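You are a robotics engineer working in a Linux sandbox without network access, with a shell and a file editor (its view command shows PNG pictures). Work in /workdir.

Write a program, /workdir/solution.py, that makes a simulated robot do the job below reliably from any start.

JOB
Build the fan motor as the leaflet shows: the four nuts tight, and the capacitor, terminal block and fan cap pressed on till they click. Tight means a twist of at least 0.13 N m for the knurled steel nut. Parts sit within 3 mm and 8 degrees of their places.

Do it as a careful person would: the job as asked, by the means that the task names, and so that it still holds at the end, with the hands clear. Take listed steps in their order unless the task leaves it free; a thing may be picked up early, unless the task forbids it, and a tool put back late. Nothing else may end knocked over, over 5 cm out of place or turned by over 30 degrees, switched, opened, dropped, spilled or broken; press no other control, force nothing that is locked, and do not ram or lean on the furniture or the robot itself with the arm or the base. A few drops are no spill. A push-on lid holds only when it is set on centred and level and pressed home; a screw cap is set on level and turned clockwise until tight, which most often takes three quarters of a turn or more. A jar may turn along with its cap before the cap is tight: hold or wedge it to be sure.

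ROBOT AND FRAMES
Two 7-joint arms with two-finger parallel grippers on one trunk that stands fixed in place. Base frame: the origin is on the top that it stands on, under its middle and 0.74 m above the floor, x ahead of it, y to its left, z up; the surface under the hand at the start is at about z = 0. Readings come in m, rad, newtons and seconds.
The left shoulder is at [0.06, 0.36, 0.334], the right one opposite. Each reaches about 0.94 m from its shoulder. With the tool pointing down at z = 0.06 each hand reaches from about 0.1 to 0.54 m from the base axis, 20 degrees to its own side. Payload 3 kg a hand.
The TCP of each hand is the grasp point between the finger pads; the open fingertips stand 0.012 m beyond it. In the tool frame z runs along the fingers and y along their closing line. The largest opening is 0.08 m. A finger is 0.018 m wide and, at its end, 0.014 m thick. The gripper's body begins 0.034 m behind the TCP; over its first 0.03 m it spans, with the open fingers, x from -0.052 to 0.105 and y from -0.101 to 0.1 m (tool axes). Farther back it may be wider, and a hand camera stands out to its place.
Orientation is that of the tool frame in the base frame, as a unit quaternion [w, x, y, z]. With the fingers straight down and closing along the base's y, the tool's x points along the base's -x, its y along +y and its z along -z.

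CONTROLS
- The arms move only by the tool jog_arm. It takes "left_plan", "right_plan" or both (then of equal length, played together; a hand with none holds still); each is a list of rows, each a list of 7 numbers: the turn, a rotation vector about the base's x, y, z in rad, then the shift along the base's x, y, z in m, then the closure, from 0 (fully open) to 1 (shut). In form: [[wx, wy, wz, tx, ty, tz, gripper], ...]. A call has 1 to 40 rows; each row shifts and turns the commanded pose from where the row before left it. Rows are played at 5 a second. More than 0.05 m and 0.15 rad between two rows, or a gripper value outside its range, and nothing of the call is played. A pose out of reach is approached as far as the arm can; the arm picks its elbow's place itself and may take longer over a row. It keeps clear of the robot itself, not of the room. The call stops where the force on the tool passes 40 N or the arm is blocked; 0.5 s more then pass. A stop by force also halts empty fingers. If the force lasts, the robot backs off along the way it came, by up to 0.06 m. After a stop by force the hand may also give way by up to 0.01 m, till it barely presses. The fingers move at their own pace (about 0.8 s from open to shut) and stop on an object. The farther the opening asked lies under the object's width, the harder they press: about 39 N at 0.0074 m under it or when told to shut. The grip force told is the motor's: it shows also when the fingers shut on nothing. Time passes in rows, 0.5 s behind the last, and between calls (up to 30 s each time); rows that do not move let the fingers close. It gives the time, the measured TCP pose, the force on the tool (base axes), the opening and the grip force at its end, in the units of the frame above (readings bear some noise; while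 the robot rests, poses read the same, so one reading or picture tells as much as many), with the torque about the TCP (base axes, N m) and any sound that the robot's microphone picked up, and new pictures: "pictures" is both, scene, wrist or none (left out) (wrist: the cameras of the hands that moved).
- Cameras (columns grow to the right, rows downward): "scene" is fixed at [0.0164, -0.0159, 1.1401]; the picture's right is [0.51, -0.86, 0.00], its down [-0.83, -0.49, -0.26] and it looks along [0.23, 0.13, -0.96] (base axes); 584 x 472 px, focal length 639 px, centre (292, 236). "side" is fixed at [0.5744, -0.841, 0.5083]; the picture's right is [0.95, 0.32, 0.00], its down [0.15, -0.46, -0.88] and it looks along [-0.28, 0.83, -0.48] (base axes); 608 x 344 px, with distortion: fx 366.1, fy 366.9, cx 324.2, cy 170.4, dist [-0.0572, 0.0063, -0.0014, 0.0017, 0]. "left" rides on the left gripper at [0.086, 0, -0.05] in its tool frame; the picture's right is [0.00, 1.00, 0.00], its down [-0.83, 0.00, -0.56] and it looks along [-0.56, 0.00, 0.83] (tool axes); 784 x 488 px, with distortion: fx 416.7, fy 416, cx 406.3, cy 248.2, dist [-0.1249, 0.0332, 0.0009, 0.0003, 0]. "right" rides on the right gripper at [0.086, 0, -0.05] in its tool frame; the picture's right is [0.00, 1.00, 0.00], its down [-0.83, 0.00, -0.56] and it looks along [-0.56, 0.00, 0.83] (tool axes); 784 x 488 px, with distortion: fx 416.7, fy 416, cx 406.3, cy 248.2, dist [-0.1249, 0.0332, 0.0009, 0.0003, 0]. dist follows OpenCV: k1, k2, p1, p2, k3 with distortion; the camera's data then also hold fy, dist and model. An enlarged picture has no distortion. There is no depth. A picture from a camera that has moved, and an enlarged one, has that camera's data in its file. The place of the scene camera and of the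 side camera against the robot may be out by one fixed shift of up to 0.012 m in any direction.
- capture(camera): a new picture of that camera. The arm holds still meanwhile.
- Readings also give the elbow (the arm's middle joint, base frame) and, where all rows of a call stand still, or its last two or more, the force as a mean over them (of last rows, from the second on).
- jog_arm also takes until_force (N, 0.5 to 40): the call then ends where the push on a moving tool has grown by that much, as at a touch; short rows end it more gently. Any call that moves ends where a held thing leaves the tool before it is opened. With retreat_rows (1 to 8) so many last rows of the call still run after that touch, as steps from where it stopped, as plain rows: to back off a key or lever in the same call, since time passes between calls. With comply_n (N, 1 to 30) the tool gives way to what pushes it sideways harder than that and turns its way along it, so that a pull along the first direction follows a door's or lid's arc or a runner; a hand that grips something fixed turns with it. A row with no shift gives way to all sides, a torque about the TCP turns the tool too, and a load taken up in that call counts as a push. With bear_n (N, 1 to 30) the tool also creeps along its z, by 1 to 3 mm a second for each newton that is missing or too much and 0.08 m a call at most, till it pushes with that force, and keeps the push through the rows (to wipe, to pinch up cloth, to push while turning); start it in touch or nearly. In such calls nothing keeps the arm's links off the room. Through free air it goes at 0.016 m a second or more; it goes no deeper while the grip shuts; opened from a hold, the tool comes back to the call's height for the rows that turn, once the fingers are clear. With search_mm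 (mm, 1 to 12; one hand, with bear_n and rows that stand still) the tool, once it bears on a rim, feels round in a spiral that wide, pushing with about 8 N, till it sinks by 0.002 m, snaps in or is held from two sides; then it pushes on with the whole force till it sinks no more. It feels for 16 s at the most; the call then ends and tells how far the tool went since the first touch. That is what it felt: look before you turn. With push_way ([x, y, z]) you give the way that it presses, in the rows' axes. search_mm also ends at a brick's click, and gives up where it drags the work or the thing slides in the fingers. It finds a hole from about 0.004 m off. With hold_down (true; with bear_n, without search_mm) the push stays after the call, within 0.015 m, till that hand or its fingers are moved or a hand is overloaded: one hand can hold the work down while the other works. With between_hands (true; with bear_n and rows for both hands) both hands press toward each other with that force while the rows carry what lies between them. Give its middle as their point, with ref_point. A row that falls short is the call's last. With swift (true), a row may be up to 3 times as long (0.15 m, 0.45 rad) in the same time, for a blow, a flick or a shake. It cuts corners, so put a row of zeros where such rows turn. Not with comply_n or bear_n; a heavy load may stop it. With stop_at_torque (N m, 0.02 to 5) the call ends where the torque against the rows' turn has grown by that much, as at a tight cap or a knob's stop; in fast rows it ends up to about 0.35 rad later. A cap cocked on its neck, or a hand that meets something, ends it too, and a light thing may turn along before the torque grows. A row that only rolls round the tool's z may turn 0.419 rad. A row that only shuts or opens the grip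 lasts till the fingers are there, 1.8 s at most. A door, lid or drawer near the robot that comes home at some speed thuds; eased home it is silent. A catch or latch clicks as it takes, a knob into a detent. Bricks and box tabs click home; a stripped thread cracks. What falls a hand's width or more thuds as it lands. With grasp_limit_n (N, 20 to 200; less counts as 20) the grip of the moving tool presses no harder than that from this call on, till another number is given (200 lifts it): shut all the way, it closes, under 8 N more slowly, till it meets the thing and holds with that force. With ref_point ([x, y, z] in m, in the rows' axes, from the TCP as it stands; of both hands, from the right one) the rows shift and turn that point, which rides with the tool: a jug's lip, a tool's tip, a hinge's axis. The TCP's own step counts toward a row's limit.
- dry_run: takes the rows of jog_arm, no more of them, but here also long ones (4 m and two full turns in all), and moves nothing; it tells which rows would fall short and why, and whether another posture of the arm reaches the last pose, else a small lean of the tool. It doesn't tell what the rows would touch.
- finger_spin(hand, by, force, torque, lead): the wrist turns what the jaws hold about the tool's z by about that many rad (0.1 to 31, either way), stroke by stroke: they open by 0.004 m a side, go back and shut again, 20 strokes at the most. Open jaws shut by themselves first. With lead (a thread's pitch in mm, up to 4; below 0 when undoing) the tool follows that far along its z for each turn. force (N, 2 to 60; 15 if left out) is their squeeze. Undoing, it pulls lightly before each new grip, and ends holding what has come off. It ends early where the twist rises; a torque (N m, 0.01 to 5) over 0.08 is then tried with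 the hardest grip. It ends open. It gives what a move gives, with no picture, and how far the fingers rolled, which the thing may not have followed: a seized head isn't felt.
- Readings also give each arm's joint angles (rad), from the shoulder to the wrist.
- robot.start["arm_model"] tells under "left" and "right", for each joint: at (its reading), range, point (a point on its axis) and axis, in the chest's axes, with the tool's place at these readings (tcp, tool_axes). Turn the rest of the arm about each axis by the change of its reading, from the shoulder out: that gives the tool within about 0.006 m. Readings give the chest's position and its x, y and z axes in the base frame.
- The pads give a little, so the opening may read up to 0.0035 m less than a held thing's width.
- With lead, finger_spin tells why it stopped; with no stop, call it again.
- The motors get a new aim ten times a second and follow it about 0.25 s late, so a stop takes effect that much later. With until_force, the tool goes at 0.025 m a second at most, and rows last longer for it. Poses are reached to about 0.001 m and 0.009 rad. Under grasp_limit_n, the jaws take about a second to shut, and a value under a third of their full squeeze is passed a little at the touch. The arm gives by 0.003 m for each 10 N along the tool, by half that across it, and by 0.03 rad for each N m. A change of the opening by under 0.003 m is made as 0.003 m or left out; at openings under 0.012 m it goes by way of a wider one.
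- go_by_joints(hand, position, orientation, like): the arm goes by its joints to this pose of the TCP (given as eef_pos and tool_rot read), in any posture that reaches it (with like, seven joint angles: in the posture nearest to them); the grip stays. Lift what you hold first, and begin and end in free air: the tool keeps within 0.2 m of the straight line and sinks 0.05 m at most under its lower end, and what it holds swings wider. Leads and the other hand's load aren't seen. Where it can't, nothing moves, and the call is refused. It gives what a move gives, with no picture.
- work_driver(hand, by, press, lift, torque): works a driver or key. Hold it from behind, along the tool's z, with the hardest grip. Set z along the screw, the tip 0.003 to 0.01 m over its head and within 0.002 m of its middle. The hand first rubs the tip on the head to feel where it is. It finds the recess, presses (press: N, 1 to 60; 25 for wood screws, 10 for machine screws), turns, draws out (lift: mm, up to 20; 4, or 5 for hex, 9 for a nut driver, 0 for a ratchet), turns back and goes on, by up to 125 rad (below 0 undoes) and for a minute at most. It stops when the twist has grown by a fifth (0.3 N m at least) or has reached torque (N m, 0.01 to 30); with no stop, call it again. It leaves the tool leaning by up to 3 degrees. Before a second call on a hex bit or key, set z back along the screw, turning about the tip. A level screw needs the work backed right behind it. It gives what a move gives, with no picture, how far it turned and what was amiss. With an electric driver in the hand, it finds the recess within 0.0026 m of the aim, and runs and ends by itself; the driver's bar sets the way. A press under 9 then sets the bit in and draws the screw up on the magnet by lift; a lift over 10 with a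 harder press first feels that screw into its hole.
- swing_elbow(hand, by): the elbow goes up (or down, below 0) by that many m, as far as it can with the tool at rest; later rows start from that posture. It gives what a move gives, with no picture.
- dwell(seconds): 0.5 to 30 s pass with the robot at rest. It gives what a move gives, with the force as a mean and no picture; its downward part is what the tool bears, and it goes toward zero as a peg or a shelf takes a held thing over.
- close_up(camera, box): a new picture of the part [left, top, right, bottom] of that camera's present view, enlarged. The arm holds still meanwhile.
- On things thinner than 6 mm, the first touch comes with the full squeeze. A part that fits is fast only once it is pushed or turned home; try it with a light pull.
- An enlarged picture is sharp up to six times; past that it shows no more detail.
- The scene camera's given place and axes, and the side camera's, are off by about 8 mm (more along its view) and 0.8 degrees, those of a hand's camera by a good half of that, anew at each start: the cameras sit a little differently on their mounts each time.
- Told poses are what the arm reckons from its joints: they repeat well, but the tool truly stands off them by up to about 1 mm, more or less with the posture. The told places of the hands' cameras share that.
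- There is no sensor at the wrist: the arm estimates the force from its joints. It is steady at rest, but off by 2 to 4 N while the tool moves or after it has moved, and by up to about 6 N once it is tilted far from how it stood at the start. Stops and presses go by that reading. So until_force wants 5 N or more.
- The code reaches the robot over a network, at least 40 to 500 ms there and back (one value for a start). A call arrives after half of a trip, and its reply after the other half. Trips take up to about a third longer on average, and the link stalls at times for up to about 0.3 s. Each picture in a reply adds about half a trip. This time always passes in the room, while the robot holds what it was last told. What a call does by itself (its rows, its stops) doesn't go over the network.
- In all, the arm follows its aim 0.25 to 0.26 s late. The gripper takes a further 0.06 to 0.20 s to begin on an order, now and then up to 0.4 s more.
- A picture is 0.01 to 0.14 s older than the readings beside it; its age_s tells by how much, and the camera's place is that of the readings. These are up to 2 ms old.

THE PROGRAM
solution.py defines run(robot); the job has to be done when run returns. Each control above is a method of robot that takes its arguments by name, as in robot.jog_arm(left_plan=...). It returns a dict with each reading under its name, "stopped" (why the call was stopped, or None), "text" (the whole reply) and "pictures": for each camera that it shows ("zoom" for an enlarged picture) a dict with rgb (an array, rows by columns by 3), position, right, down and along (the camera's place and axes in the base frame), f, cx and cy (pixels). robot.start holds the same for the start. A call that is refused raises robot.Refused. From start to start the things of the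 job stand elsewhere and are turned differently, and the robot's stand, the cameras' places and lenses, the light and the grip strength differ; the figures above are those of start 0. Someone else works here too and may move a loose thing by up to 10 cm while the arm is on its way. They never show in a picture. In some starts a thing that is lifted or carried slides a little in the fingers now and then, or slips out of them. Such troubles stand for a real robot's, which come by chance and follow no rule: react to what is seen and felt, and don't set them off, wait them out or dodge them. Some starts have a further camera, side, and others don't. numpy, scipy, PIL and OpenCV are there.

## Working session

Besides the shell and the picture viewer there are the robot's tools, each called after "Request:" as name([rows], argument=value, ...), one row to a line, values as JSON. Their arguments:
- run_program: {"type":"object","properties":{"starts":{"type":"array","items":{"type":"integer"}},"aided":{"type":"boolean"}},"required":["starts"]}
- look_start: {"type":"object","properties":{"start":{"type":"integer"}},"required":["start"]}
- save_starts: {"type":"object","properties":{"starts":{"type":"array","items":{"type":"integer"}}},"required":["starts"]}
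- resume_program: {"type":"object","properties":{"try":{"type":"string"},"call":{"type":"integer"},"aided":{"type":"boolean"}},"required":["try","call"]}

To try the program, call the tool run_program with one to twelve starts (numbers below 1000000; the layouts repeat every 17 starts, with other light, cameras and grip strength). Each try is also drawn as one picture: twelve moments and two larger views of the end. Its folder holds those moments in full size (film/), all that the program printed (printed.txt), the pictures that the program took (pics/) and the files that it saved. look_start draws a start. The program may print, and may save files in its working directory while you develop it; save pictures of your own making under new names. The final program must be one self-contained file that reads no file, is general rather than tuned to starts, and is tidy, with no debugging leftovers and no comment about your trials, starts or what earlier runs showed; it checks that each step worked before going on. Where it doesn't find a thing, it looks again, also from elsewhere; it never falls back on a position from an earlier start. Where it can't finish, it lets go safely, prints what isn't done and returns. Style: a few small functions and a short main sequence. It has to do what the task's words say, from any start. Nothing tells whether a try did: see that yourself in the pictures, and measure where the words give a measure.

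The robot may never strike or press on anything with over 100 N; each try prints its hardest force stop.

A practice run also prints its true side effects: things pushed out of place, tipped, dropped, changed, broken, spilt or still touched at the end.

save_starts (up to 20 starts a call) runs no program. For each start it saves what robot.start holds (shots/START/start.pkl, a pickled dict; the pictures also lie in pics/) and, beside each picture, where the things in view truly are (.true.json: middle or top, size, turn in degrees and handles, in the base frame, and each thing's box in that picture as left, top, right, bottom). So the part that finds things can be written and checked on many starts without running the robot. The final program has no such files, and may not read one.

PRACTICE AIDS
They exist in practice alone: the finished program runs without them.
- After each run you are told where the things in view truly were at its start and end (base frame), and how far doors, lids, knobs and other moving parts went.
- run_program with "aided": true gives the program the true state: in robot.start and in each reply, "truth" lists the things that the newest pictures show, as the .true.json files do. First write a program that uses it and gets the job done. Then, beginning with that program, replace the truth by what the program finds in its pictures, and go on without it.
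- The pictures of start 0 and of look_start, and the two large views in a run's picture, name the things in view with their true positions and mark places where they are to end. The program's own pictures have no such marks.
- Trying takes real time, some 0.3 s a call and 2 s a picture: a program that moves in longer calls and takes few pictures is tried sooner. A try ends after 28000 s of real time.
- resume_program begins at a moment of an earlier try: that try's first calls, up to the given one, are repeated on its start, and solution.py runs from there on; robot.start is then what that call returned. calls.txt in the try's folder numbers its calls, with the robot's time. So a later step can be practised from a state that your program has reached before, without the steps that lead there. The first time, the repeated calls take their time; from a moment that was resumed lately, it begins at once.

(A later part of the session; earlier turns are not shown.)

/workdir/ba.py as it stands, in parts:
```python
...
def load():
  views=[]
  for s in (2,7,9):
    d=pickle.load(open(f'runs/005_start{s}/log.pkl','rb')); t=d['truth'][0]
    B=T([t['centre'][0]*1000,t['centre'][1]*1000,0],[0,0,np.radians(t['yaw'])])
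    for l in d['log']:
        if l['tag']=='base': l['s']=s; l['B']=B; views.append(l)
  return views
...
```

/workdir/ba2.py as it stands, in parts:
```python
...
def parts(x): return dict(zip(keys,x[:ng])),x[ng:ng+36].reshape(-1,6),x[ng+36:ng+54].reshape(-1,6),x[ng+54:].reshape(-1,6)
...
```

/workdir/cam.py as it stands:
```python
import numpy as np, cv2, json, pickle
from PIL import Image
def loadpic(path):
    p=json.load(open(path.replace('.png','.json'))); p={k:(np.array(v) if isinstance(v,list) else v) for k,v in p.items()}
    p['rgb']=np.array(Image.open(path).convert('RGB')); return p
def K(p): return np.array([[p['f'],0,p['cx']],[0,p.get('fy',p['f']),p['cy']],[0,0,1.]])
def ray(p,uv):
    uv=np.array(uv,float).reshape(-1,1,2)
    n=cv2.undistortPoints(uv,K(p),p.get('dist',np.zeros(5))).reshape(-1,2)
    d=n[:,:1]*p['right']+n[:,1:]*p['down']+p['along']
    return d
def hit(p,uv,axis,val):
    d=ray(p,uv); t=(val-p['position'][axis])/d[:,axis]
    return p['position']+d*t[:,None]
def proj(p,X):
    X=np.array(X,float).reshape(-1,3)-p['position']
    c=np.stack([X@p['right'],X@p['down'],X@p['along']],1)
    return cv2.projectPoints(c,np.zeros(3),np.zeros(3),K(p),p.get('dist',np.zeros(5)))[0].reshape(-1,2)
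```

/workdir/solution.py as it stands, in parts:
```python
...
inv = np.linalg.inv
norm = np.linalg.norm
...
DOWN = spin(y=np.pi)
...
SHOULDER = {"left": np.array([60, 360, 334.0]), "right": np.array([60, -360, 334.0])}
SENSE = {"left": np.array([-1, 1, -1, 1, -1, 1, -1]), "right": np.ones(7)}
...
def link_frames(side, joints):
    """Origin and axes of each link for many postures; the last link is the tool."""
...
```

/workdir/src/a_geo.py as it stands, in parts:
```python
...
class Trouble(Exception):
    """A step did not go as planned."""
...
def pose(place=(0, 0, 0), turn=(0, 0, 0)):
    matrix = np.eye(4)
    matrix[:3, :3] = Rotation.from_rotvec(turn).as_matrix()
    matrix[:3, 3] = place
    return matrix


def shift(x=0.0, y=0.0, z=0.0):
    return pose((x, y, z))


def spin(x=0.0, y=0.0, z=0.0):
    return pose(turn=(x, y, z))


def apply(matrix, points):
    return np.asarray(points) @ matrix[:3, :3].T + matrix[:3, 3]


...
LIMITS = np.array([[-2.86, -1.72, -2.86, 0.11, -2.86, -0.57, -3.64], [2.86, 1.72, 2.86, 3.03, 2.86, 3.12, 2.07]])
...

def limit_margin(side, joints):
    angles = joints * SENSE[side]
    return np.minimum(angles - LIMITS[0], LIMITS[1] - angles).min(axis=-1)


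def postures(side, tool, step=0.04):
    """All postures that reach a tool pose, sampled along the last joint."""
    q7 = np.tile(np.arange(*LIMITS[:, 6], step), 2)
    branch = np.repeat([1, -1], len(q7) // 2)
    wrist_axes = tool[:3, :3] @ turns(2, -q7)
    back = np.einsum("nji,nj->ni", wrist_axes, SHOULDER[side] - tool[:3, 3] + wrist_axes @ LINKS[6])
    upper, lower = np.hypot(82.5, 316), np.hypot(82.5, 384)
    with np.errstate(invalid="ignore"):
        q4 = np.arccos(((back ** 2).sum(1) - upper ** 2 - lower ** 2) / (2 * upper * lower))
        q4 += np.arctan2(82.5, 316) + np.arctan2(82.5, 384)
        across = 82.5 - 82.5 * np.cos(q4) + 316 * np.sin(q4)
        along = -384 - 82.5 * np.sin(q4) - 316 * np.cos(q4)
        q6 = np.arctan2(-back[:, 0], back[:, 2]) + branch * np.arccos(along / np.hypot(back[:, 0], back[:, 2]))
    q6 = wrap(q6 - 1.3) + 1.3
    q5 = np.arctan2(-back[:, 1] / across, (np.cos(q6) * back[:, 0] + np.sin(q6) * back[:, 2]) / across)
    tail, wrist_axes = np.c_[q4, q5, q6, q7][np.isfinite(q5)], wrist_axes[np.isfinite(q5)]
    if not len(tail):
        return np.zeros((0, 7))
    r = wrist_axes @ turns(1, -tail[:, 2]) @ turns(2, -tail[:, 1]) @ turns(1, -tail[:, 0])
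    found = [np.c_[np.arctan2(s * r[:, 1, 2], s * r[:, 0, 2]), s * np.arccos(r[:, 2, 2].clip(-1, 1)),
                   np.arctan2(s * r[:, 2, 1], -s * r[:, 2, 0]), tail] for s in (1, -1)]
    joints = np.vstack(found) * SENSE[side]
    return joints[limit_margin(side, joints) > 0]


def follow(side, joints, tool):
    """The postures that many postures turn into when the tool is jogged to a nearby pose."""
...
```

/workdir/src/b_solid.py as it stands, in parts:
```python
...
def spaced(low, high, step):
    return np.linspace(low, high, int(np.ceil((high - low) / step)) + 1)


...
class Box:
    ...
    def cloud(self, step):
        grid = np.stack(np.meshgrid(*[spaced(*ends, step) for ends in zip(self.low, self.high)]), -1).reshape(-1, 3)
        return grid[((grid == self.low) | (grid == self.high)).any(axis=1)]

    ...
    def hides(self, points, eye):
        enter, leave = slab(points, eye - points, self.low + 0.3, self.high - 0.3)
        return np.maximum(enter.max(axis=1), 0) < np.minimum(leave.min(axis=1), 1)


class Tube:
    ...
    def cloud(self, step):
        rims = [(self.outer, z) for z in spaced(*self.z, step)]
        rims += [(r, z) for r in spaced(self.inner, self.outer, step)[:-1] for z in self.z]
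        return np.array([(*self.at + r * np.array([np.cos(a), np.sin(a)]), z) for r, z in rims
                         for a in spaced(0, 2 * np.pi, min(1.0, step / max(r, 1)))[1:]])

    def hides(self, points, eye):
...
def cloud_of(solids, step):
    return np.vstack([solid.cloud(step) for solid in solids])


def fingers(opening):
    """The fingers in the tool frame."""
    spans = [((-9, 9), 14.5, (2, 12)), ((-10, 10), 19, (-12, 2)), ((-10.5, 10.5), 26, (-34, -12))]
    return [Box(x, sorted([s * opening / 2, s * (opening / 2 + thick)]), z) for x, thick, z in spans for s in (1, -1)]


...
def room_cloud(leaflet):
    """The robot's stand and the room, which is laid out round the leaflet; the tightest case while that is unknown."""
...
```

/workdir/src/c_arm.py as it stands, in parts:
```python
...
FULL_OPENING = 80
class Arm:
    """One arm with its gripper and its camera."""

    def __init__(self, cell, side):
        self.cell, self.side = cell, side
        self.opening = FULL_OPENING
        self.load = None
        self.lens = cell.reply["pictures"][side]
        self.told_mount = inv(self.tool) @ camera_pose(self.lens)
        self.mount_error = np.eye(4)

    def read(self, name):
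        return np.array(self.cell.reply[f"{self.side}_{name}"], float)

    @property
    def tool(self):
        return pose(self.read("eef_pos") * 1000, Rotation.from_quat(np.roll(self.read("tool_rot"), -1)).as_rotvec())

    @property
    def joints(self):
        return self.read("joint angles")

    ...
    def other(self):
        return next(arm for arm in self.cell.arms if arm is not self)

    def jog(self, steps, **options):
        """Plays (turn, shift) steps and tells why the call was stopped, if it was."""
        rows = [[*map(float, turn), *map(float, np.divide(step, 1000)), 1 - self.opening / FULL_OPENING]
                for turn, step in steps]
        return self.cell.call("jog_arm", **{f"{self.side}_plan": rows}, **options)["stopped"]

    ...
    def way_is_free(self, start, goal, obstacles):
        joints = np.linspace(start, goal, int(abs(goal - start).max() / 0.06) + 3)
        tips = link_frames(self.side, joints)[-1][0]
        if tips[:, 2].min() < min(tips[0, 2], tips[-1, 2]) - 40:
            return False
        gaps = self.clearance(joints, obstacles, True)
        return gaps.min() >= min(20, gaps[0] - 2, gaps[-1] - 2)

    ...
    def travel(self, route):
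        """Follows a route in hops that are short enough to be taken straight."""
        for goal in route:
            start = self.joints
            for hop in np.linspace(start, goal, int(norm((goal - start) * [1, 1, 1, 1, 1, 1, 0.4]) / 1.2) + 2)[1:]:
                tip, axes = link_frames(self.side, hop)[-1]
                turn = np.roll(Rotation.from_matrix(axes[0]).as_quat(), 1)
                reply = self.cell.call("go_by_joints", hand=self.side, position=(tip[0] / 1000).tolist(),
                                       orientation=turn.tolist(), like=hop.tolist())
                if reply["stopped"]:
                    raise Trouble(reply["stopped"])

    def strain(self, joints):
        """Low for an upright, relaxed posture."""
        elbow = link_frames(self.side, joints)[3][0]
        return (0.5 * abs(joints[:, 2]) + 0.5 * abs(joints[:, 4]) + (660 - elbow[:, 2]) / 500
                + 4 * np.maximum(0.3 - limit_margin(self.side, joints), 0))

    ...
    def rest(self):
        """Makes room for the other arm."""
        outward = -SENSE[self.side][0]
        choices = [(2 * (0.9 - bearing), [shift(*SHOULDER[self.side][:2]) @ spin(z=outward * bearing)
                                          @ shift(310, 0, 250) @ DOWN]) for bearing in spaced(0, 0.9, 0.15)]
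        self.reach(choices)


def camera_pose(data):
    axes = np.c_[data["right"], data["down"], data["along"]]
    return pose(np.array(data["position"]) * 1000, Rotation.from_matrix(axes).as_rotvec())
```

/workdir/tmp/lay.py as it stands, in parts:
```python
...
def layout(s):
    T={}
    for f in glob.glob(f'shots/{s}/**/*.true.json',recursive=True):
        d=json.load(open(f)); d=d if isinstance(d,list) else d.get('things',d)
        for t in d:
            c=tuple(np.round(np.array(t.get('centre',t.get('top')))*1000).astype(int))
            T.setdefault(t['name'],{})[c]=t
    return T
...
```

```bash
cd /workdir; cat > src/d_see.py <<'E'

# ---------------------------------------------------------------- seeing

def ring(radius, z, at=(0, 0)):
    """Points along a level circle, each with its direction."""
    a = spaced(0, 2 * np.pi, np.clip(1.5 / radius, 0.13, 0.4))[1:]
    return np.c_[at[0] + radius * np.cos(a), at[1] + radius * np.sin(a), z + 0 * a, -np.sin(a), np.cos(a), 0 * a]


def line(start, end):
    way = np.subtract(end, start)
    share = np.linspace(0.1, 0.9, int(np.clip(norm(way) / 1.5, 3, 14)))[:, None]
    return np.c_[start + share * way, 0 * share + way / norm(way)]


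def polygon(corners):
    return np.vstack([line(a, b) for a, b in zip(corners, np.roll(corners, -1, axis=0))])


def rectangle(x, y, z):
    return polygon([(x[0], y[0], z), (x[1], y[0], z), (x[1], y[1], z), (x[0], y[1], z)])


def carried(matrix, edges):
    return np.c_[apply(matrix, edges[:, :3]), edges[:, 3:] @ matrix[:3, :3].T]


class Shape:
    """A thing's solids, its sharp edges, and the round solids whose outlines show."""

    def __init__(self, solids, edges, barrels=()):
        self.solids, self.edges, self.barrels = solids, np.vstack(edges), barrels
        self.cloud, self.hull = cloud_of(solids, 4), cloud_of(solids, 25)
        self.height = self.cloud[:, 2].max()
        self.middle = np.array([0, 0, self.height / 2])
        self.radius = norm(self.cloud - self.middle, axis=1).max()

    def edges_from(self, eye):
        edges = [self.edges]
        for barrel in self.barrels:
            way = eye[:2] - barrel.at
            for side in (1, -1) * int(norm(way) > 1.5 * barrel.outer):
                a = np.arctan2(way[1], way[0]) + side * np.arccos(barrel.outer / norm(way))
                edges.append(line(*[(*barrel.at + barrel.outer * np.array([np.cos(a), np.sin(a)]), z) for z in barrel.z]))
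        edges = np.vstack(edges)
        return edges[~hidden(self.solids, edges[:, :3], eye)]


def hidden(solids, points, eye):
    return np.any([solid.hides(points, eye) for solid in solids], axis=0)


class Picture:
    """An undistorted picture; screens are the (pose, solids) of what may stand in the way."""

    def __init__(self, data, arm, screens):
        self.rgb = cv2.GaussianBlur(data["rgb"].astype(np.float32), (0, 0), 0.7)
        self.focal, self.centre = data["f"], np.array([data["cx"], data["cy"]])
        self.size = np.array(self.rgb.shape[1::-1])
        self.told, self.arm, self.screens = camera_pose(data), arm, screens

    @property
    def camera(self):
        return self.told @ self.arm.mount_error

    def project(self, in_camera):
        return in_camera[:, :2] / in_camera[:, 2:] * self.focal + self.centre

    def pixels(self, points):
        return self.project(apply(inv(self.camera), np.atleast_2d(points)))

    def shows(self, pixels, border=3):
        return ((pixels > border) & (pixels < self.size - 1 - border)).all(axis=-1)

    def place(self, pixel, z):
        """The point at height z that a pixel shows."""
        eye, way = self.camera[:3, 3], self.camera[:3, :3] @ [*(pixel - self.centre) / self.focal, 1]
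        return eye + way * (z - eye[2]) / way[2]

    def unscreened(self, points, shape):
        eye = self.camera[:3, 3]
        free = np.ones(len(points), bool)
        for frame, solids in self.screens:
            if solids is not shape.solids:
                free &= ~hidden(solids, apply(inv(frame), points), apply(inv(frame), eye))
        return free

    def outline(self, shape, frame):
        """The visible edge points of a shape, their pixels and the edges' normals there."""
        edges = shape.edges_from(apply(inv(frame), self.camera[:3, 3]))
        placed = carried(frame, edges)
        pixels = self.pixels(placed[:, :3])
        along = self.pixels(placed[:, :3] + 0.1 * placed[:, 3:]) - pixels
        normals = along[:, ::-1] * [1, -1] / (norm(along, axis=1, keepdims=True) + 1e-9)
        keep = self.unscreened(placed[:, :3], shape)
        return edges[keep, :3], pixels[keep], normals[keep]

    def sample(self, pixels):
        pixels = pixels.astype(np.float32)
        return cv2.remap(self.rgb, pixels[..., 0], pixels[..., 1], cv2.INTER_CUBIC, borderMode=cv2.BORDER_REPLICATE)

    def nearest_edges(self, pixels, normals, reach):
        """For each pixel the best edge within reach along its normal, and how far to trust that."""
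        offsets = spaced(-np.ceil(reach) - 1, np.ceil(reach) + 1, 0.5)
        across = pixels[:, None] + offsets[:, None] * normals[:, None]
        profile = sum(self.sample(across + k * (normals[:, ::-1] * [1, -1])[:, None]) for k in (-1.5, 0, 1.5)) / 3
        slope = norm(profile[:, 2:] - profile[:, :-2], axis=2)
        peaks = (slope[:, 1:-1] >= slope[:, 2:]) & (slope[:, 1:-1] > slope[:, :-2])
        merit = peaks * np.sqrt(slope[:, 1:-1]) * np.exp(-0.5 * (offsets[2:-2] / (0.6 * reach)) ** 2)
        best = merit.argmax(axis=1)
        before, peak, after = (slope[np.arange(len(best)), best + k] for k in range(3))
        offset = offsets[best + 2] + 0.25 * (before - after) / np.minimum(before - 2 * peak + after, -1e-6)
        trust = (merit.max(axis=1) > 0) * self.shows(pixels) * np.clip((peak - 2) / 8, 0, 1)
        return pixels + normals * np.where(trust > 0, offset, 0)[:, None], trust


def fit(shape, frame, pictures, doubt, reaches=(8, 5, 3, 2, 2), mount_doubt=None):
    """The pose at which a shape's edges lie best on those in the pictures, and the share of them that were found.

    doubt tells how far the given pose may be out along and about its own axes (mm, rad). With mount_doubt, the
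    camera's mount is corrected too.
    """
    arm, middle = pictures[0].arm, shift(*shape.middle)
    scale, mount = np.r_[doubt, mount_doubt or ()], arm.mount_error

    def moved(x):
        x = x * scale
        return frame @ middle @ pose(x[:3], x[3:6]) @ inv(middle), mount @ pose(x[6:9], x[9:]) if mount_doubt else mount

    def misses(x, matches):
        placed, error = moved(x)
        return np.concatenate([((picture.project(apply(inv(picture.told @ error) @ placed, points)) - found) * normals)
                               .sum(axis=1) for picture, points, normals, found, _ in matches])

    x = np.zeros(len(scale))
    for reach in reaches:
        placed, arm.mount_error = moved(x)
        outlines = [(picture, *picture.outline(shape, placed)) for picture in pictures]
        matches = [(picture, points, normals, *picture.nearest_edges(pixels, normals, reach))
                   for picture, points, pixels, normals in outlines if len(points)]
        if not matches:
            return frame, 0.0
        trust = np.concatenate([match[-1] for match in matches])
        miss = misses(x, matches)
        rates = np.stack([misses(x + step, matches) - miss for step in np.eye(len(x)) * 1e-3], axis=1) / 1e-3
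        step = np.zeros(len(x))
        for _ in range(5):
            weight = trust / (1 + ((miss + rates @ step) / (0.3 * reach)) ** 2) / reach ** 2
            step = -np.linalg.solve(rates.T * weight @ rates + np.eye(len(x)), rates.T @ (weight * miss) + x)
        x = x + step
    placed, arm.mount_error = moved(x)
    return placed, float(np.mean(trust * (abs(misses(x, matches)) < 1.5)))

E
cat > tmp/shapes0.py <<'E'

MOTOR_AXIS = shift(-35, 0)
STUDS = [(-35 + x, y) for x in (-34, 34) for y in (-34, 34)]
BASE = Shape([Box((-90, 90), (-52, 52), (0, 12)), Tube((12, 32), 33, 29, (-35, 0)), Tube((12, 22), 15, 11.5, (-35, 0)),
              Tube((12, 24), 16, 13.3, (62, 24)), Box((48, 76), (-36, -20), (12, 15)), Box((53, 71), (-31, -25), (15, 22))]
             + [Tube((12, 82), 2.6, at=stud) for stud in STUDS],
             [rectangle((-89.6, 89.6), (-51.7, 51.7), 10.9), rectangle((-58, -12), (-48.9, -39.9), 12.2),
              rectangle((48, 76), (-36, -20), 14.8), rectangle((53.3, 70.7), (-30.8, -25.2), 22),
              ring(15.9, 23.6, (62, 24)), ring(13.6, 23.6, (62, 24)), ring(14.55, 21.9, (-35, 0)), ring(11.85, 21.9, (-35, 0)),
              ring(5.05, 16.8, (-35, 0)), ring(32.7, 31.9, (-35, 0)), ring(29.1, 31.9, (-35, 0))],
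             [Tube((20, 78), 2.5, at=stud) for stud in STUDS])
def rough(r,h): return Shape([Tube((0,h),r)],[ring(r,h)])
SHAPES=dict(base=BASE,bearing=rough(11,7),stator=rough(29,46),rotor=Shape([Tube((0,103),4),Tube((10,50),15)],[ring(3,103)]),sleeve=rough(6,56),shield=rough(56,17),fan=rough(45,16),nut=rough(9,13),capacitor=rough(27,25),block=rough(17,20),cap=rough(8,15))
class Part:
    def __init__(self, kind, frame): self.kind, self.shape, self.frame = kind, SHAPES[kind], frame
    @property
    def middle(self): return apply(self.frame, self.shape.middle)

class Cell:
    def __init__(self, robot):
        self.robot, self.reply = robot, robot.start
        self.arms = [Arm(self, side) for side in ("left", "right")]
        self.parts, self.room = [], room_cloud(None)
    def call(self, name, **arguments):
        self.reply = getattr(self.robot, name)(**arguments)
        for l in self.reply['text'].split('\n'):
            if not l.startswith(('time_s','left_','right_','chest','stops so','left joints allow','right joints allow','pictures','head','hardest')): print('   >',name,l[:300])
        return self.reply
    def obstacles(self, but=None):
        return np.vstack([self.room]+[apply(p.frame,p.shape.cloud) for p in self.parts if p is not but])

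def zoom(arm, centre, radius):
    lens = arm.lens
    seen = apply(inv(arm.tool @ arm.told_mount @ arm.mount_error), centre)
    corners = seen + [[-1.6 * radius, -radius, 0], [1.6 * radius, radius, 0]]
    matrix = np.array([[lens["f"], 0, lens["cx"]], [0, lens["fy"], lens["cy"]], [0, 0, 1]])
    corners[:, :2] = np.clip(corners[:, :2] / seen[2], -1.2, 1.2) * seen[2]
    pixels = cv2.projectPoints(corners, np.zeros(3), np.zeros(3), matrix, np.array(lens["dist"]))[0].reshape(2, 2)
    size = np.array(lens["rgb"].shape[1::-1])
    half = np.clip((pixels[1] - pixels[0]) / 2, size / 12, size / 2)
    middle = np.clip(pixels.mean(axis=0), half, size - half)
    box = [int(v) for v in (*middle - half, *middle + half)]
    data = arm.cell.call("close_up", camera=arm.side, box=box)["pictures"]["zoom"]
    p = Picture(data, arm, [(arm.tool, fingers(arm.gap))]); p.data = data; p.tool=arm.tool; p.gap=arm.gap
    return p

def view_pose(arm, centre, yaw, pitch, distance):
    turned = spin(z=yaw) @ spin(y=pitch) @ DOWN
    return shift(*centre - apply(turned @ arm.told_mount, [0, 0, distance])) @ turned

def go_home(cell):
    plans = {}
    for arm in cell.arms:
        step = (np.array([350, SHOULDER[arm.side][1], 250]) - arm.tool[:3, 3]) / 1000
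        plans[f"{arm.side}_plan"] = [[0, 0, 0, *map(float, step / 12), 0]] * 12
    cell.call("jog_arm", **plans)

def truth_parts(cell):
    for t in cell.robot.start['truth']:
        k=t['name'].split()[-1]
        if k in SHAPES:
            c=np.array(t['centre'])*1000
            cell.parts.append(Part(k,shift(c[0],c[1],c[2]-SHAPES[k].height/2)@spin(z=np.radians(t['yaw']))))
np.set_printoptions(precision=3,suppress=True,linewidth=160)
E
python3 - <<'E'
import pickle,numpy as np,sys,cv2
sys.path.insert(0,'/workdir')
from cam import *
for s in (2,9):
  L=pickle.load(open(f'/workdir/runs/005_start{s}/log.pkl','rb'))['log']
  for l in L:
    if l['tag']!='survey': continue
    p=l['pic']; im=cv2.GaussianBlur(p['rgb'].astype(float),(0,0),1); r,g,b=im.transpose(2,0,1)
    for n,m in (('green',(g>1.4*r)&(g>1.3*b)&(g>40)),('red',(r>2*g)&(r>2*b)&(r>60))):
        k,lab,st,c=cv2.connectedComponentsWithStats(m.astype(np.uint8))
        for i in range(1,k):
            if st[i,4]>120: print(s,n,st[i,4],(hit(p,c[i],2,0.015)*1000).round())
E
```

```text
2 green 807 [[ 267. -209.   15.]]
2 green 136 [[551. 109.  15.]]
2 green 471 [[ 268. -203.   15.]]
2 red 257 [[135. -86.  15.]]
2 red 211 [[ -72. -137.   15.]]
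2 green 672 [[ 262. -196.   15.]]
2 red 2091 [[ 271. -569.   15.]]
2 green 835 [[ 262. -203.   15.]]
2 green 163 [[544. -70.  15.]]
2 green 1092 [[ 269. -208.   15.]]
2 red 264 [[137. -90.  15.]]
2 red 5458 [[-156. -384.   15.]]
2 red 12124 [[  70. -566.   15.]]
2 red 1741 [[-115. -511.   15.]]
2 red 152 [[-186. -556.   15.]]
9 red 166 [[550. 107.  15.]]
9 green 815 [[355. -87.  15.]]
9 green 150 [[498.  52.  15.]]
9 red 253 [[ 255. -142.   15.]]
9 red 131 [[517. 206.  15.]]
9 red 247 [[554. 181.  15.]]
9 green 1169 [[359. -68.  15.]]
9 red 304 [[ 261. -121.   15.]]
9 green 390 [[357. -87.  15.]]
9 red 3088 [[ 228. -612.   15.]]
9 red 209 [[ 256. -130.   15.]]
9 red 283 [[ 268. -668.   15.]]
9 red 2508 [[ 276. -753.   15.]]
9 green 861 [[358. -81.  15.]]
9 green 162 [[ 504. -124.   15.]]
9 red 259 [[ 257. -134.   15.]]
9 red 201 [[565. 237.  15.]]
9 red 343 [[ 258. -132.   15.]]
9 red 5722 [[-167. -400.   15.]]
9 red 5310 [[ 152. -614.   15.]]
9 red 480 [[-143. -554.   15.]]
9 red 1304 [[-179. -623.   15.]]
9 red 225 [[-163. -603.   15.]]
```

```bash
cd /workdir; cat > tmp/x2.py <<'E'
import pickle,time
def run(robot):
    cell=Cell(robot); truth_parts(cell); go_home(cell)
    cell.room=room_cloud(shift(520,90))
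    cell.parts+= [Part('block',shift(265,-204,3)),Part('cap',shift(136,-88,0))]
    base=cell.parts[0]; log=[]
    def view(arm,part,yaw,pitch,d,r,tag):
        c=part.middle
        az=np.arctan2(*(c-SHOULDER[arm.side])[1::-1]); m=SENSE[arm.side][0]
        ch=[(2*abs(dy)+abs(dp)*3+dd/60,[view_pose(arm,c,az+m*(yaw+dy),pitch+dp,d+dd)]) for dy in (0,-.4,.4,-.8,.8) for dp in (0,.15,-.15) for dd in (0,30,60)]
        t=time.time(); t0=cell.reply['time_s']
        try: arm.reach(ch)
        except Trouble as e: print(tag,e); return
        t1=time.time(); p=zoom(arm,c,r); log.append(dict(tag=tag,side=arm.side,data=p.data,tool=p.tool,gap=p.gap,frame=part.frame))
        print(tag,arm.side,arm.joints.round(1),'%.1f %.1f sim %.1f'%(t1-t,time.time()-t1,cell.reply['time_s']-t0))
    for arm in cell.arms:
        arm.other.rest()
        for yaw,pitch,d in ((-0.9,0,250),(0,0.6,230),(0.9,0,250),(2.0,0.3,230),(3.0,0,250)): view(arm,base,yaw,pitch,d,75,'base')
        seen=set()
        for part in cell.parts[1:]:
            side='left' if part.kind in('bearing','stator','rotor','sleeve') else 'right'
            if side!=arm.side or part.kind in seen or (part.kind=='nut' and part.middle[1]>0): continue
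            seen.add(part.kind)
            for yaw,pitch,d in ((0,0.6,170),(-1,-0.25,200),(1,0,180),(3,-0.25,200)): view(arm,part,yaw,pitch,d,part.shape.radius*1.1,part.kind)
    pickle.dump(log,open('log.pkl','wb'))
E
cat src/[a-d]_*.py tmp/shapes0.py tmp/x2.py > solution.py
cat > tmp/fake.py <<'E'
"""kinematics-only stand-in for the robot"""
import pickle,numpy as np,sys
sys.path.insert(0,'/workdir/tmp'); import lay
class Fake:
    class Refused(Exception): pass
    def __init__(s,S,start):
        s.S=S; s.start=pickle.load(open(f'/workdir/shots/{start}/start.pkl','rb')); s.r=dict(s.start); s.r['text']=''
        s.start['truth']=[t for v in lay.layout(start).values() for t in v.values()]
        s.start['truth'].sort(key=lambda t:t['name']!='motor base')
        s.q={h:np.array(s.start[h+'_joint angles']) for h in ('left','right')}; s.n=0; s.hops=0
    def tool(s,h):
        p,R=s.S.link_frames(h,s.q[h])[-1]; T=np.eye(4); T[:3,:3]=R[0]; T[:3,3]=p[0]; return T
    def out(s):
        r=dict(s.r); s.n+=1
        for h in s.q:
            T=s.tool(h); r[h+'_eef_pos']=T[:3,3]/1000; r[h+'_tool_rot']=np.roll(s.S.Rotation.from_matrix(T[:3,:3]).as_quat(),1); r[h+'_joint angles']=s.q[h]
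        return r
    def jog_arm(s,**k):
        for h in s.q:
            T=s.tool(h)
            for row in k.get(h+'_plan',[]):
                T=T.copy(); T[:3,:3]=s.S.Rotation.from_rotvec(row[:3]).as_matrix()@T[:3,:3]; T[:3,3]+=np.array(row[3:6])*1000
                s.q[h]=s.S.follow(h,s.q[h][None],T)[0][0]; s.r[h+'_finger_gap']=0.08*(1-row[6])
        return s.out()
    def go_by_joints(s,hand,position,orientation,like):
        s.q[hand]=np.array(like); s.hops+=1; return s.out()
    def close_up(s,camera,box):
        r=s.out(); r['pictures']={'zoom':s.start['pictures'][camera]}; return r
E
cd tmp; python3 -c "
import sys,os; sys.path.insert(0,'..'); import solution as S, fake
os.chdir('..'); f=fake.Fake(S,2); os.chdir('tmp'); S.run(f); print(f.n,f.hops)"
```

```text
   > jog_arm 
   > go_by_joints 
   > go_by_joints 
   > close_up 
base left [ 0.9 -0.3 -0.   2.8 -0.   0.7  1. ] 0.1 0.0 sim 0.0
   > go_by_joints 
   > go_by_joints 
   > close_up 
base left [ 0.7  0.3  0.   2.1 -0.   1.4 -0. ] 0.1 0.0 sim 0.0
   > go_by_joints 
   > go_by_joints 
   > close_up 
base left [ 0.6 -0.3  0.   2.8  0.   0.7 -1. ] 0.1 0.0 sim 0.0
   > go_by_joints 
   > close_up 
base left [ 0.8 -0.2 -0.   2.7 -0.6  0.6 -1.5] 0.1 0.0 sim 0.0
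   > go_by_joints 
   > go_by_joints 
   > close_up 
base left [ 0.6 -0.1  0.1  2.5  0.   0.7  3.3] 0.1 0.0 sim 0.0
   > go_by_joints 
   > go_by_joints 
   > close_up 
bearing left [-0.1  0.2  0.   2.5 -0.   1.  -0. ] 0.1 0.0 sim 0.0
   > go_by_joints 
   > go_by_joints 
   > go_by_joints 
   > close_up 
bearing left [ 0.5  0.1 -0.   2.7  2.5 -0.4 -1. ] 0.2 0.0 sim 0.0
   > go_by_joints 
   > go_by_joints 
   > go_by_joints 
   > close_up 
bearing left [ 0.7 -0.3 -0.9  3.  -0.7  0.6 -0.4] 0.3 0.0 sim 0.0
   > go_by_joints 
   > go_by_joints 
   > close_up 
bearing left [-0.1 -0.  -0.   2.7  0.   0.7  3.2] 0.1 0.0 sim 0.0
   > go_by_joints 
   > go_by_joints 
   > close_up 
stator left [-0.6  0.2  0.   2.3 -0.   1.1 -0. ] 0.1 0.0 sim 0.0
   > go_by_joints 
   > go_by_joints 
   > close_up 
stator left [-0.4 -0.1 -0.   2.9 -0.7  0.4  1.8] 0.1 0.0 sim 0.0
   > go_by_joints 
   > go_by_joints 
   > close_up 
stator left [-0.7 -0.   0.1  2.8  0.   0.4 -1. ] 0.1 0.0 sim 0.0Traceback (most recent call last):
  File "<string>", line 3, in <module>
    os.chdir('..'); f=fake.Fake(S,2); os.chdir('tmp'); S.run(f); print(f.n,f.hops)
                                                       ~~~~~^^^
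  File "/workdir/tmp/../solution.py", line 649, in run
    for yaw,pitch,d in ((0,0.6,170),(-1,-0.25,200),(1,0,180),(3,-0.25,200)): view(arm,part,yaw,pitch,d,part.shape.radius*1.1,part.kind)
                                                                             ~~~~^^^^^^^^^^^^^^^^^^^^^^^^^^^^^^^^^^^^^^^^^^^^^^^^^^^^^^
  File "/workdir/tmp/../solution.py", line 637, in view
    try: arm.reach(ch)
         ~~~~~~~~~^^^^
  File "/workdir/tmp/../solution.py", line 388, in reach
    route = self.route(joints, obstacles)
  File "/workdir/tmp/../solution.py", line 332, in route
    firsts += [via] * self.way_is_free(start, via, obstacles)
              ~~~~~~^~~~~~~~~~~~~~~~~~~~~~~~~~~~~~~~~~~~~~~~~
TypeError: can't multiply sequence by non-int of type 'numpy.bool'
```

```bash
cd /workdir; sed -i 's/return gaps.min() >= min(20, gaps\[0\] - 2, gaps\[-1\] - 2)/return bool(gaps.min() >= min(20, gaps[0] - 2, gaps[-1] - 2))/' src/c_arm.py; sed -i "s/if not l.startswith((/if l and not l.startswith((/" tmp/shapes0.py;  cat src/[a-d]_*.py tmp/shapes0.py tmp/x2.py > solution.py; cd tmp; python3 -c "
import sys,os; sys.path.insert(0,'..'); import solution as S, fake
os.chdir('..'); f=fake.Fake(S,2); os.chdir('tmp'); S.run(f); print(f.n,f.hops)" | tail -42
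```

```text
stator left [-0.6  0.2  0.   2.3 -0.   1.1 -0. ] 0.1 0.0 sim 0.0
stator left [-0.4 -0.1 -0.   2.9 -0.7  0.4  1.8] 0.1 0.0 sim 0.0
stator left [-0.7 -0.   0.1  2.8  0.   0.4 -1. ] 0.1 0.0 sim 0.0
stator left [-0.7  0.1  0.1  2.6  0.   0.6  3.3] 0.1 0.0 sim 0.0
rotor left [-0.2  0.4  0.   2.1  0.3  1.1  0.5] 0.2 0.0 sim 0.0
rotor left [ 0.3  0.  -0.2  2.6 -0.5  0.5  1.6] 0.1 0.0 sim 0.0
rotor left [-0.1  0.1  0.1  2.5 -0.   0.6 -1. ] 0.1 0.0 sim 0.0
rotor left [ 0.8  0.3 -0.9  2.2  0.4  0.8  3.3] 0.2 0.0 sim 0.0
sleeve left [-0.3 -0.  -0.1  2.7 -0.   1.  -0. ] 0.1 0.0 sim 0.0
sleeve left [ 0.4 -0.1 -0.   2.9  2.6 -0.5 -0.9] 0.2 0.0 sim 0.0
sleeve left [-1.  -0.1  0.2  2.8 -2.7 -0.4  1.3] 0.2 0.0 sim 0.0
sleeve left [-0.4 -0.1 -0.   2.8  0.   0.9  3.2] 0.1 0.0 sim 0.0
base right [ 1.1  0.1 -0.   2.3  0.   0.7  1. ] 0.0 0.0 sim 0.0
base right [ 1.   0.7 -0.   1.5  0.   1.6  0. ] 0.0 0.0 sim 0.0
base right [ 0.9  0.1  0.   2.4 -0.   0.7 -1. ] 0.0 0.0 sim 0.0
base right [ 1.   0.2  0.   2.3 -0.5  0.6 -1.6] 0.0 0.0 sim 0.0
base right [ 1.   0.3 -0.   2.   0.   0.8 -3. ] 0.0 0.0 sim 0.0
shield right [ 0.7  0.5 -0.   2.  -0.2  1.2 -0.2] 0.1 0.0 sim 0.0
shield right [ 0.7  0.  -0.1  2.7 -0.7  0.4  1.7] 0.1 0.0 sim 0.0
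shield right [ 0.5  0.1  0.1  2.6 -0.   0.4 -1. ] 0.1 0.0 sim 0.0
shield right [ 0.5  0.2  0.1  2.4  0.   0.6 -3. ] 0.1 0.0 sim 0.0
fan right [ 0.2  0.2 -0.   2.4  0.   1.   0. ] 0.1 0.0 sim 0.0
fan right [ 0.2 -0.1  0.1  2.9 -0.8  0.3  1.8] 0.1 0.0 sim 0.0
fan right [ 0.1 -0.   0.1  2.8  0.   0.3 -1. ] 0.1 0.0 sim 0.0
fan right [ 0.2  0.  -0.1  2.6  0.   0.6 -3. ] 0.2 0.0 sim 0.0
nut right [ 0.3  0.1 -0.   2.6  0.   1.   0. ] 0.1 0.0 sim 0.0
nut right [ 1.   0.  -0.   2.8  2.5 -0.4 -0.9] 0.2 0.0 sim 0.0
nut right [ 0.2  0.1 -0.3  2.7 -2.6 -0.4  1.3] 0.3 0.0 sim 0.0
nut right [ 0.4 -0.1 -0.1  2.8  0.   0.7 -3.1] 0.1 0.0 sim 0.0
capacitor right [ 0.9  0.1 -0.   2.6  0.   1.   0. ] 0.1 0.0 sim 0.0
capacitor right [ 1.6  0.  -0.1  2.8  2.5 -0.4 -0.8] 0.2 0.0 sim 0.0
capacitor right [ 0.8  0.1 -0.3  2.8 -2.6 -0.3  1.3] 0.3 0.0 sim 0.0
capacitor right [ 1.  -0.1 -0.1  2.9  0.   0.7 -3.1] 0.1 0.0 sim 0.0
block right [ 0.7  0.1 -0.   2.6  0.   1.   0. ] 0.1 0.0 sim 0.0
block right [ 1.3  0.   0.   2.8  2.5 -0.4 -0.8] 0.2 0.0 sim 0.0
block right [ 0.5  0.1 -0.3  2.7 -2.6 -0.3  1.3] 0.3 0.0 sim 0.0
block right [ 0.7 -0.1 -0.1  2.8  0.   0.7 -3.1] 0.1 0.0 sim 0.0
cap right [ 1.2  0.2 -0.   2.6  0.2  1.   0.1] 0.1 0.0 sim 0.0
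cap right [ 1.1 -0.2  0.8  2.9  2.7 -0.3 -1.6] 0.9 0.0 sim 0.0
cap right [ 1.1  0.1 -0.2  2.7 -2.6 -0.4  1.3] 0.4 0.0 sim 0.0
cap right [ 1.5 -0.  -0.2  2.8  0.   0.7 -3.1] 0.1 0.0 sim 0.0
181 130
```

Request:
run_program(starts=[2], aided=true)

```text
start 2: the program crashed; ended at 7 s after 4 calls; force stops 0; side effects: none; picture: runs/007_start2/film.png
truly, at the start (base frame, m): motor base middle [0.36, 0.09, 0.041], turned -98.0 degrees; ball bearing middle [0.35, 0.385, 0.017], turned -90.0 degrees; ball bearing middle [0.35, 0.305, 0.017], turned -90.0 degrees; small wound stator middle [0.394, 0.563, 0.023], turned 147.0 degrees; rotor middle [0.547, 0.369, 0.052], turned -83.0 degrees; distance sleeve middle [0.27, 0.435, 0.034], turned -90.0 degrees; distance sleeve middle [0.27, 0.375, 0.034], turned -90.0 degrees; distance sleeve middle [0.27, 0.315, 0.034], turned -90.0 degrees; distance sleeve middle [0.27, 0.255, 0.034], turned -90.0 degrees; end shield middle [0.421, -0.118, 0.015], turned 78.0 degrees; white fan middle [0.423, -0.291, 0.014], turned 134.0 degrees; knurled steel nut middle [0.227, 0.135, 0.007], turned 74.0 degrees; knurled steel nut middle [0.307, -0.274, 0.013], turned 29.0 degrees; knurled steel nut middle [0.17, -0.18, 0.007], turned -167.0 degrees; knurled steel nut middle [0.265, -0.26, 0.013], turned -90.0 degrees; capacitor middle [0.214, -0.16, 0.012], turned -174.0 degrees
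truly, at the end (base frame, m): motor base middle [0.36, 0.09, 0.041], turned -98.0 degrees; ball bearing middle [0.35, 0.385, 0.017], turned -90.0 degrees; ball bearing middle [0.35, 0.305, 0.017], turned -90.0 degrees; small wound stator middle [0.394, 0.563, 0.023], turned 147.0 degrees; rotor middle [0.547, 0.369, 0.052], turned -83.0 degrees; distance sleeve middle [0.27, 0.435, 0.034], turned -90.0 degrees; distance sleeve middle [0.27, 0.375, 0.034], turned -90.0 degrees; distance sleeve middle [0.27, 0.315, 0.034], turned -90.0 degrees; distance sleeve middle [0.27, 0.255, 0.034], turned -90.0 degrees; end shield middle [0.421, -0.118, 0.015], turned 78.0 degrees; white fan middle [0.423, -0.291, 0.014], turned 134.0 degrees; knurled steel nut middle [0.227, 0.135, 0.007], turned 74.0 degrees; knurled steel nut middle [0.307, -0.274, 0.013], turned 29.0 degrees; knurled steel nut middle [0.17, -0.18, 0.007], turned -167.0 degrees; knurled steel nut middle [0.265, -0.26, 0.013], turned -90.0 degrees; capacitor middle [0.214, -0.16, 0.012], turned -174.0 degrees
   > close_up 1.95 times; it has an f, cx and cy of its own
Traceback (most recent call last):
  File "solution.py", line 643, in run
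    for yaw,pitch,d in ((-0.9,0,250),(0,0.6,230),(0.9,0,250),(2.0,0.3,230),(3.0,0,250)): view(arm,base,yaw,pitch,d,75,'base')
                                                                                         ~~~~^^^^^^^^^^^^^^^^^^^^^^^^^^^^^^^^
  File "solution.py", line 639, in view
    t1=time.time(); p=zoom(arm,c,r); log.append(dict(tag=tag,side=arm.side,data=p.data,tool=p.tool,gap=p.gap,frame=part.frame))
                      ~~~~^^^^^^^^^
  File "solution.py", line 605, in zoom
    p = Picture(data, arm, [(arm.tool, fingers(arm.gap))]); p.data = data; p.tool=arm.tool; p.gap=arm.gap
                             ^^^^^^^^
  File "solution.py", line 250, in tool
    return pose(self.read("eef_pos") * 1000, Rotation.from_quat(np.roll(self.read("tool_rot"), -1)).as_rotvec())
                ~~~~~~~~~^^^^^^^^^^^
  File "solution.py", line 246, in read
    return np.array(self.cell.reply[f"{self.side}_{name}"], float)
                    ~~~~~~~~~~~~~~~^^^^^^^^^^^^^^^^^^^^^^^
KeyError: 'left_eef_pos'
```

```bash
cd /workdir; python3 - <<'E'
import re
s=open('src/c_arm.py').read()
a=s.index('    def __init__(self, cell, side):'); b=s.index('    @property\n    def other')
s=s[:a]+'''    def __init__(self, cell, side):
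        self.cell, self.side = cell, side
        self.opening, self.load = FULL_OPENING, None
        self.take_readings(cell.robot.start)
        self.lens = cell.robot.start["pictures"][side]
        self.told_mount, self.mount_error = inv(self.tool) @ camera_pose(self.lens), np.eye(4)

    def take_readings(self, reply):
        place, turn, self.joints, self.force, gap = (np.array(reply[f"{self.side}_{name}"], float) for name in (
            "eef_pos", "tool_rot", "joint angles", "wrist_force", "finger_gap"))
        self.tool, self.gap = pose(1000 * place, Rotation.from_quat(np.roll(turn, -1)).as_rotvec()), 1000 * gap

    def command(self, control, **arguments):
        reply = getattr(self.cell.robot, control)(**arguments)
        self.take_readings(reply)
        return reply

'''+s[b:]
s=s.replace('self.cell.call("jog_arm"','self.command("jog_arm"').replace('''reply = self.cell.call("go_by_joints", hand=self.side, position=(tip[0] / 1000).tolist(),
                                       orientation''','''reply = self.command("go_by_joints", hand=self.side, position=(tip[0] / 1000).tolist(),
                                     orientation''')
open('src/c_arm.py','w').write(s)
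s=open('tmp/shapes0.py').read()
a=s.index('class Cell:'); b=s.index('    def obstacles')
s=s[:a]+'''class Spy:
    def __init__(s,robot): s.robot=robot; s.start=robot.start; s.Refused=robot.Refused; s.n=0; s.time=0; s.verbose=False
    def __getattr__(s,name):
        def call(**k):
            s.n+=1
            try: r=getattr(s.robot,name)(**k)
            except s.Refused as e: print('   > REFUSED',s.n,name,e); raise
            s.time=r.get('time_s',s.time)
            for l in r['text'].split('\\n'):
                if l and name!='close_up' and not l.startswith(('time_s','left_','right_','chest','stops so','left joints allow','right joints allow','pictures','head','hardest')): print('   >',s.n,name,l[:400])
            return r
        return call
class Cell:
    def __init__(self, robot):
        self.robot = Spy(robot)
        self.arms = [Arm(self, side) for side in ("left", "right")]
        self.parts, self.room = [], room_cloud(None)
'''+s[b:]
s=s.replace('data = arm.cell.call("close_up", camera=arm.side, box=box)["pictures"]["zoom"]','data = arm.cell.robot.close_up(camera=arm.side, box=box)["pictures"]["zoom"]\n    arm.tool = camera_pose(data) @ inv(arm.told_mount)')
s=s.replace('    cell.call("jog_arm", **plans)','    r=cell.robot.jog_arm(**plans)\n    for arm in cell.arms: arm.take_readings(r)')
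open('tmp/shapes0.py','w').write(s)
E
sed -i "s/cell.reply\['time_s'\]/cell.robot.time/g" tmp/x2.py; cat src/[a-d]_*.py tmp/shapes0.py tmp/x2.py > solution.py
```

```text
(no output)
```

Request:
run_program(starts=[2], aided=true)

```text
start 2: the program crashed; ended at 72 s after 31 calls; force stops 0; side effects: none; picture: runs/008_start2/film.png
truly, at the start (base frame, m): motor base middle [0.36, 0.09, 0.041], turned -98.0 degrees; ball bearing middle [0.35, 0.385, 0.017], turned -90.0 degrees; ball bearing middle [0.35, 0.305, 0.017], turned -90.0 degrees; small wound stator middle [0.394, 0.563, 0.023], turned 147.0 degrees; rotor middle [0.547, 0.369, 0.052], turned -83.0 degrees; distance sleeve middle [0.27, 0.435, 0.034], turned -90.0 degrees; distance sleeve middle [0.27, 0.375, 0.034], turned -90.0 degrees; distance sleeve middle [0.27, 0.315, 0.034], turned -90.0 degrees; distance sleeve middle [0.27, 0.255, 0.034], turned -90.0 degrees; end shield middle [0.421, -0.118, 0.015], turned 78.0 degrees; white fan middle [0.423, -0.291, 0.014], turned 134.0 degrees; knurled steel nut middle [0.227, 0.135, 0.007], turned 74.0 degrees; knurled steel nut middle [0.307, -0.274, 0.013], turned 29.0 degrees; knurled steel nut middle [0.17, -0.18, 0.007], turned -167.0 degrees; knurled steel nut middle [0.265, -0.26, 0.013], turned -90.0 degrees; capacitor middle [0.214, -0.16, 0.012], turned -174.0 degrees
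truly, at the end (base frame, m): motor base middle [0.36, 0.09, 0.041], turned -98.0 degrees; ball bearing middle [0.35, 0.385, 0.017], turned -90.0 degrees; ball bearing middle [0.35, 0.305, 0.017], turned -90.0 degrees; small wound stator middle [0.394, 0.563, 0.023], turned 147.0 degrees; rotor middle [0.547, 0.369, 0.052], turned -83.0 degrees; distance sleeve middle [0.27, 0.435, 0.034], turned -90.0 degrees; distance sleeve middle [0.27, 0.375, 0.034], turned -90.0 degrees; distance sleeve middle [0.27, 0.315, 0.034], turned -90.0 degrees; distance sleeve middle [0.27, 0.255, 0.034], turned -90.0 degrees; end shield middle [0.421, -0.118, 0.015], turned 78.0 degrees; white fan middle [0.423, -0.291, 0.014], turned 134.0 degrees; knurled steel nut middle [0.227, 0.135, 0.007], turned 74.0 degrees; knurled steel nut middle [0.307, -0.274, 0.013], turned 29.0 degrees; knurled steel nut middle [0.17, -0.18, 0.007], turned -167.0 degrees; knurled steel nut middle [0.265, -0.26, 0.013], turned -90.0 degrees; capacitor middle [0.214, -0.16, 0.012], turned -174.0 degrees
base left [ 0.8 -0.3  0.   2.8  0.   0.7  1. ] 2.2 3.4 sim 2.2
base left [ 0.7  0.3  0.   2.1 -0.   1.4  0. ] 3.1 2.9 sim 3.1
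base left [ 0.6 -0.3  0.   2.8  0.   0.7 -1. ] 3.0 2.6 sim 3.1
base left [ 0.8 -0.2 -0.   2.7 -0.6  0.5 -1.5] 2.2 2.1 sim 1.7
base left [-0.9  1.2  1.7  2.4 -1.2  1.3 -2.2] 8.8 2.7 sim 9.9
bearing out of the left arm's reach
bearing out of the left arm's reach
bearing out of the left arm's reach
bearing out of the left arm's reach
stator out of the left arm's reach
stator out of the left arm's reach
stator out of the left arm's reach
stator out of the left arm's reach
rotor out of the left arm's reach
rotor out of the left arm's reach
rotor out of the left arm's reach
rotor left [-1.4  0.7  1.4  2.2 -0.8  1.  -1.8] 11.1 2.3 sim 13.9
sleeve out of the left arm's reach
sleeve left [-0.7 -0.1  1.4  2.9  2.7 -0.5 -0.7] 11.7 1.4 sim 10.5
sleeve left [-1.1 -0.1  0.3  2.8 -2.7 -0.4  1.2] 12.4 2.3 sim 11.5
   > 31 go_by_joints the left forearm leant on something, up to 23 N
   > 31 go_by_joints stopped (left hand): the arm was blocked (forearm on something outside); the commanded pose is now the measured one
sleeve stopped (left hand): the arm was blocked (forearm on something outside); the commanded pose is now the measured one
Traceback (most recent call last):
  File "solution.py", line 645, in run
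    arm.other.rest()
    ~~~~~~~~~~~~~~^^
  File "solution.py", line 396, in rest
    self.reach(choices)
    ~~~~~~~~~~^^^^^^^^^
  File "solution.py", line 389, in reach
    raise Trouble(f"out of the {self.side} arm's reach")
<run_path>.Trouble: out of the left arm's reach
```

```bash
cd /workdir; cut -c1-330 runs/008_start2/calls.txt | head -34; python3 - <<'E'
import pickle
d=pickle.load(open('/workdir/shots/2/start.pkl','rb'))
for h in ('left','right'): print(h,d['arm_model'][h]['range'])
print(d['text'])
E
```

```text
1 3.0 s jog_arm
2 4.6 s go_by_joints
3 6.8 s go_by_joints
4 6.8 s close_up
5 8.4 s go_by_joints
6 9.9 s go_by_joints
7 10.0 s close_up
8 11.5 s go_by_joints
9 13.0 s go_by_joints
10 13.1 s close_up
11 14.7 s go_by_joints
12 14.8 s close_up
13 19.0 s go_by_joints
14 24.6 s go_by_joints
15 24.7 s close_up
16 38.5 s go_by_joints
17 38.5 s close_up
18 43.2 s go_by_joints
19 45.2 s go_by_joints
20 47.1 s go_by_joints
21 49.0 s go_by_joints
22 49.1 s close_up
23 51.1 s go_by_joints
24 53.8 s go_by_joints
25 56.0 s go_by_joints
26 58.3 s go_by_joints
27 60.5 s go_by_joints
28 60.6 s close_up
29 62.7 s go_by_joints
30 66.2 s go_by_joints
31 72.0 s go_by_joints
left [[-2.86234, 2.86234], [-1.72788, 1.72788], [-2.86234, 2.86234], [0.10472, 3.03687], [-2.86234, 2.86234], [-0.57596, 3.12414], [-3.64774, 2.07694]]
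right [[-2.86234, 2.86234], [-1.72788, 1.72788], [-2.86234, 2.86234], [0.10472, 3.03687], [-2.86234, 2.86234], [-0.57596, 3.12414], [-3.64774, 2.07694]]
time_s: 0.0
left_eef_pos: [0.4071, 0.2637, 0.3335]
left_tool_rot: [0.0, 0.0, 1.0, 0.0]
left_wrist_force: [0.0, 0.0, 0.0]
left_moment: [0.0, 0.0, 0.0]
left_finger_gap: 0.0799
left_grasp_force: 0.0
left_joint angles: [0.18, -0.592, 0.084, 2.634, 0.052, 1.098, 0.225]
left_elbow: [-0.0472, 0.372, 0.642]
right_eef_pos: [0.3944, -0.1157, 0.36]
right_tool_rot: [-0.002, 0.001, 1.0, 0.0]
right_wrist_force: [0.0, 0.0, 0.0]
right_moment: [0.0, 0.0, 0.0]
right_finger_gap: 0.0799
right_grasp_force: 0.0
right_joint angles: [0.438, -0.435, 0.175, 2.436, 0.082, 1.138, 0.564]
right_elbow: [-0.0001, -0.372, 0.6551]
chest position: [0.0, 0.0001, 0.334]
chest axes: [[1.0, -0.0002, 0.0], [0.0002, 1.0, 0.0], [0.0, 0.0, 1.0]]
head pan, tilt: [0.248, 1.1]
```

```bash
cd /workdir; python3 - <<'E'
s=open('src/a_geo.py').read()
s=s.replace('''def limit_margin(side, joints):
    angles = joints * SENSE[side]
    return np.minimum(angles - LIMITS[0], LIMITS[1] - angles).min(axis=-1)''','''def limit_margin(joints):
    return np.minimum(joints - LIMITS[0], LIMITS[1] - joints).min(axis=-1)''')
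s=s.replace('q7 = np.tile(np.arange(*LIMITS[:, 6], step), 2)','q7 = np.tile(np.arange(*LIMITS[:, 6], step), 2) * SENSE[side][6]').replace('limit_margin(side, joints)','limit_margin(joints)')
open('src/a_geo.py','w').write(s)
s=open('src/c_arm.py').read()
s=s.replace('limit_margin(self.side, joints)','limit_margin(joints)')
s=s.replace('''                    raise Trouble(reply["stopped"])
''','''                    raise Trouble(reply["stopped"])
                if abs(self.joints - hop).max() > 0.1: print("   > POSTURE", hop, self.joints)
''')
open('src/c_arm.py','w').write(s)
E
cat src/[a-d]_*.py tmp/shapes0.py tmp/x2.py > solution.py
```

```text
(no output)
```

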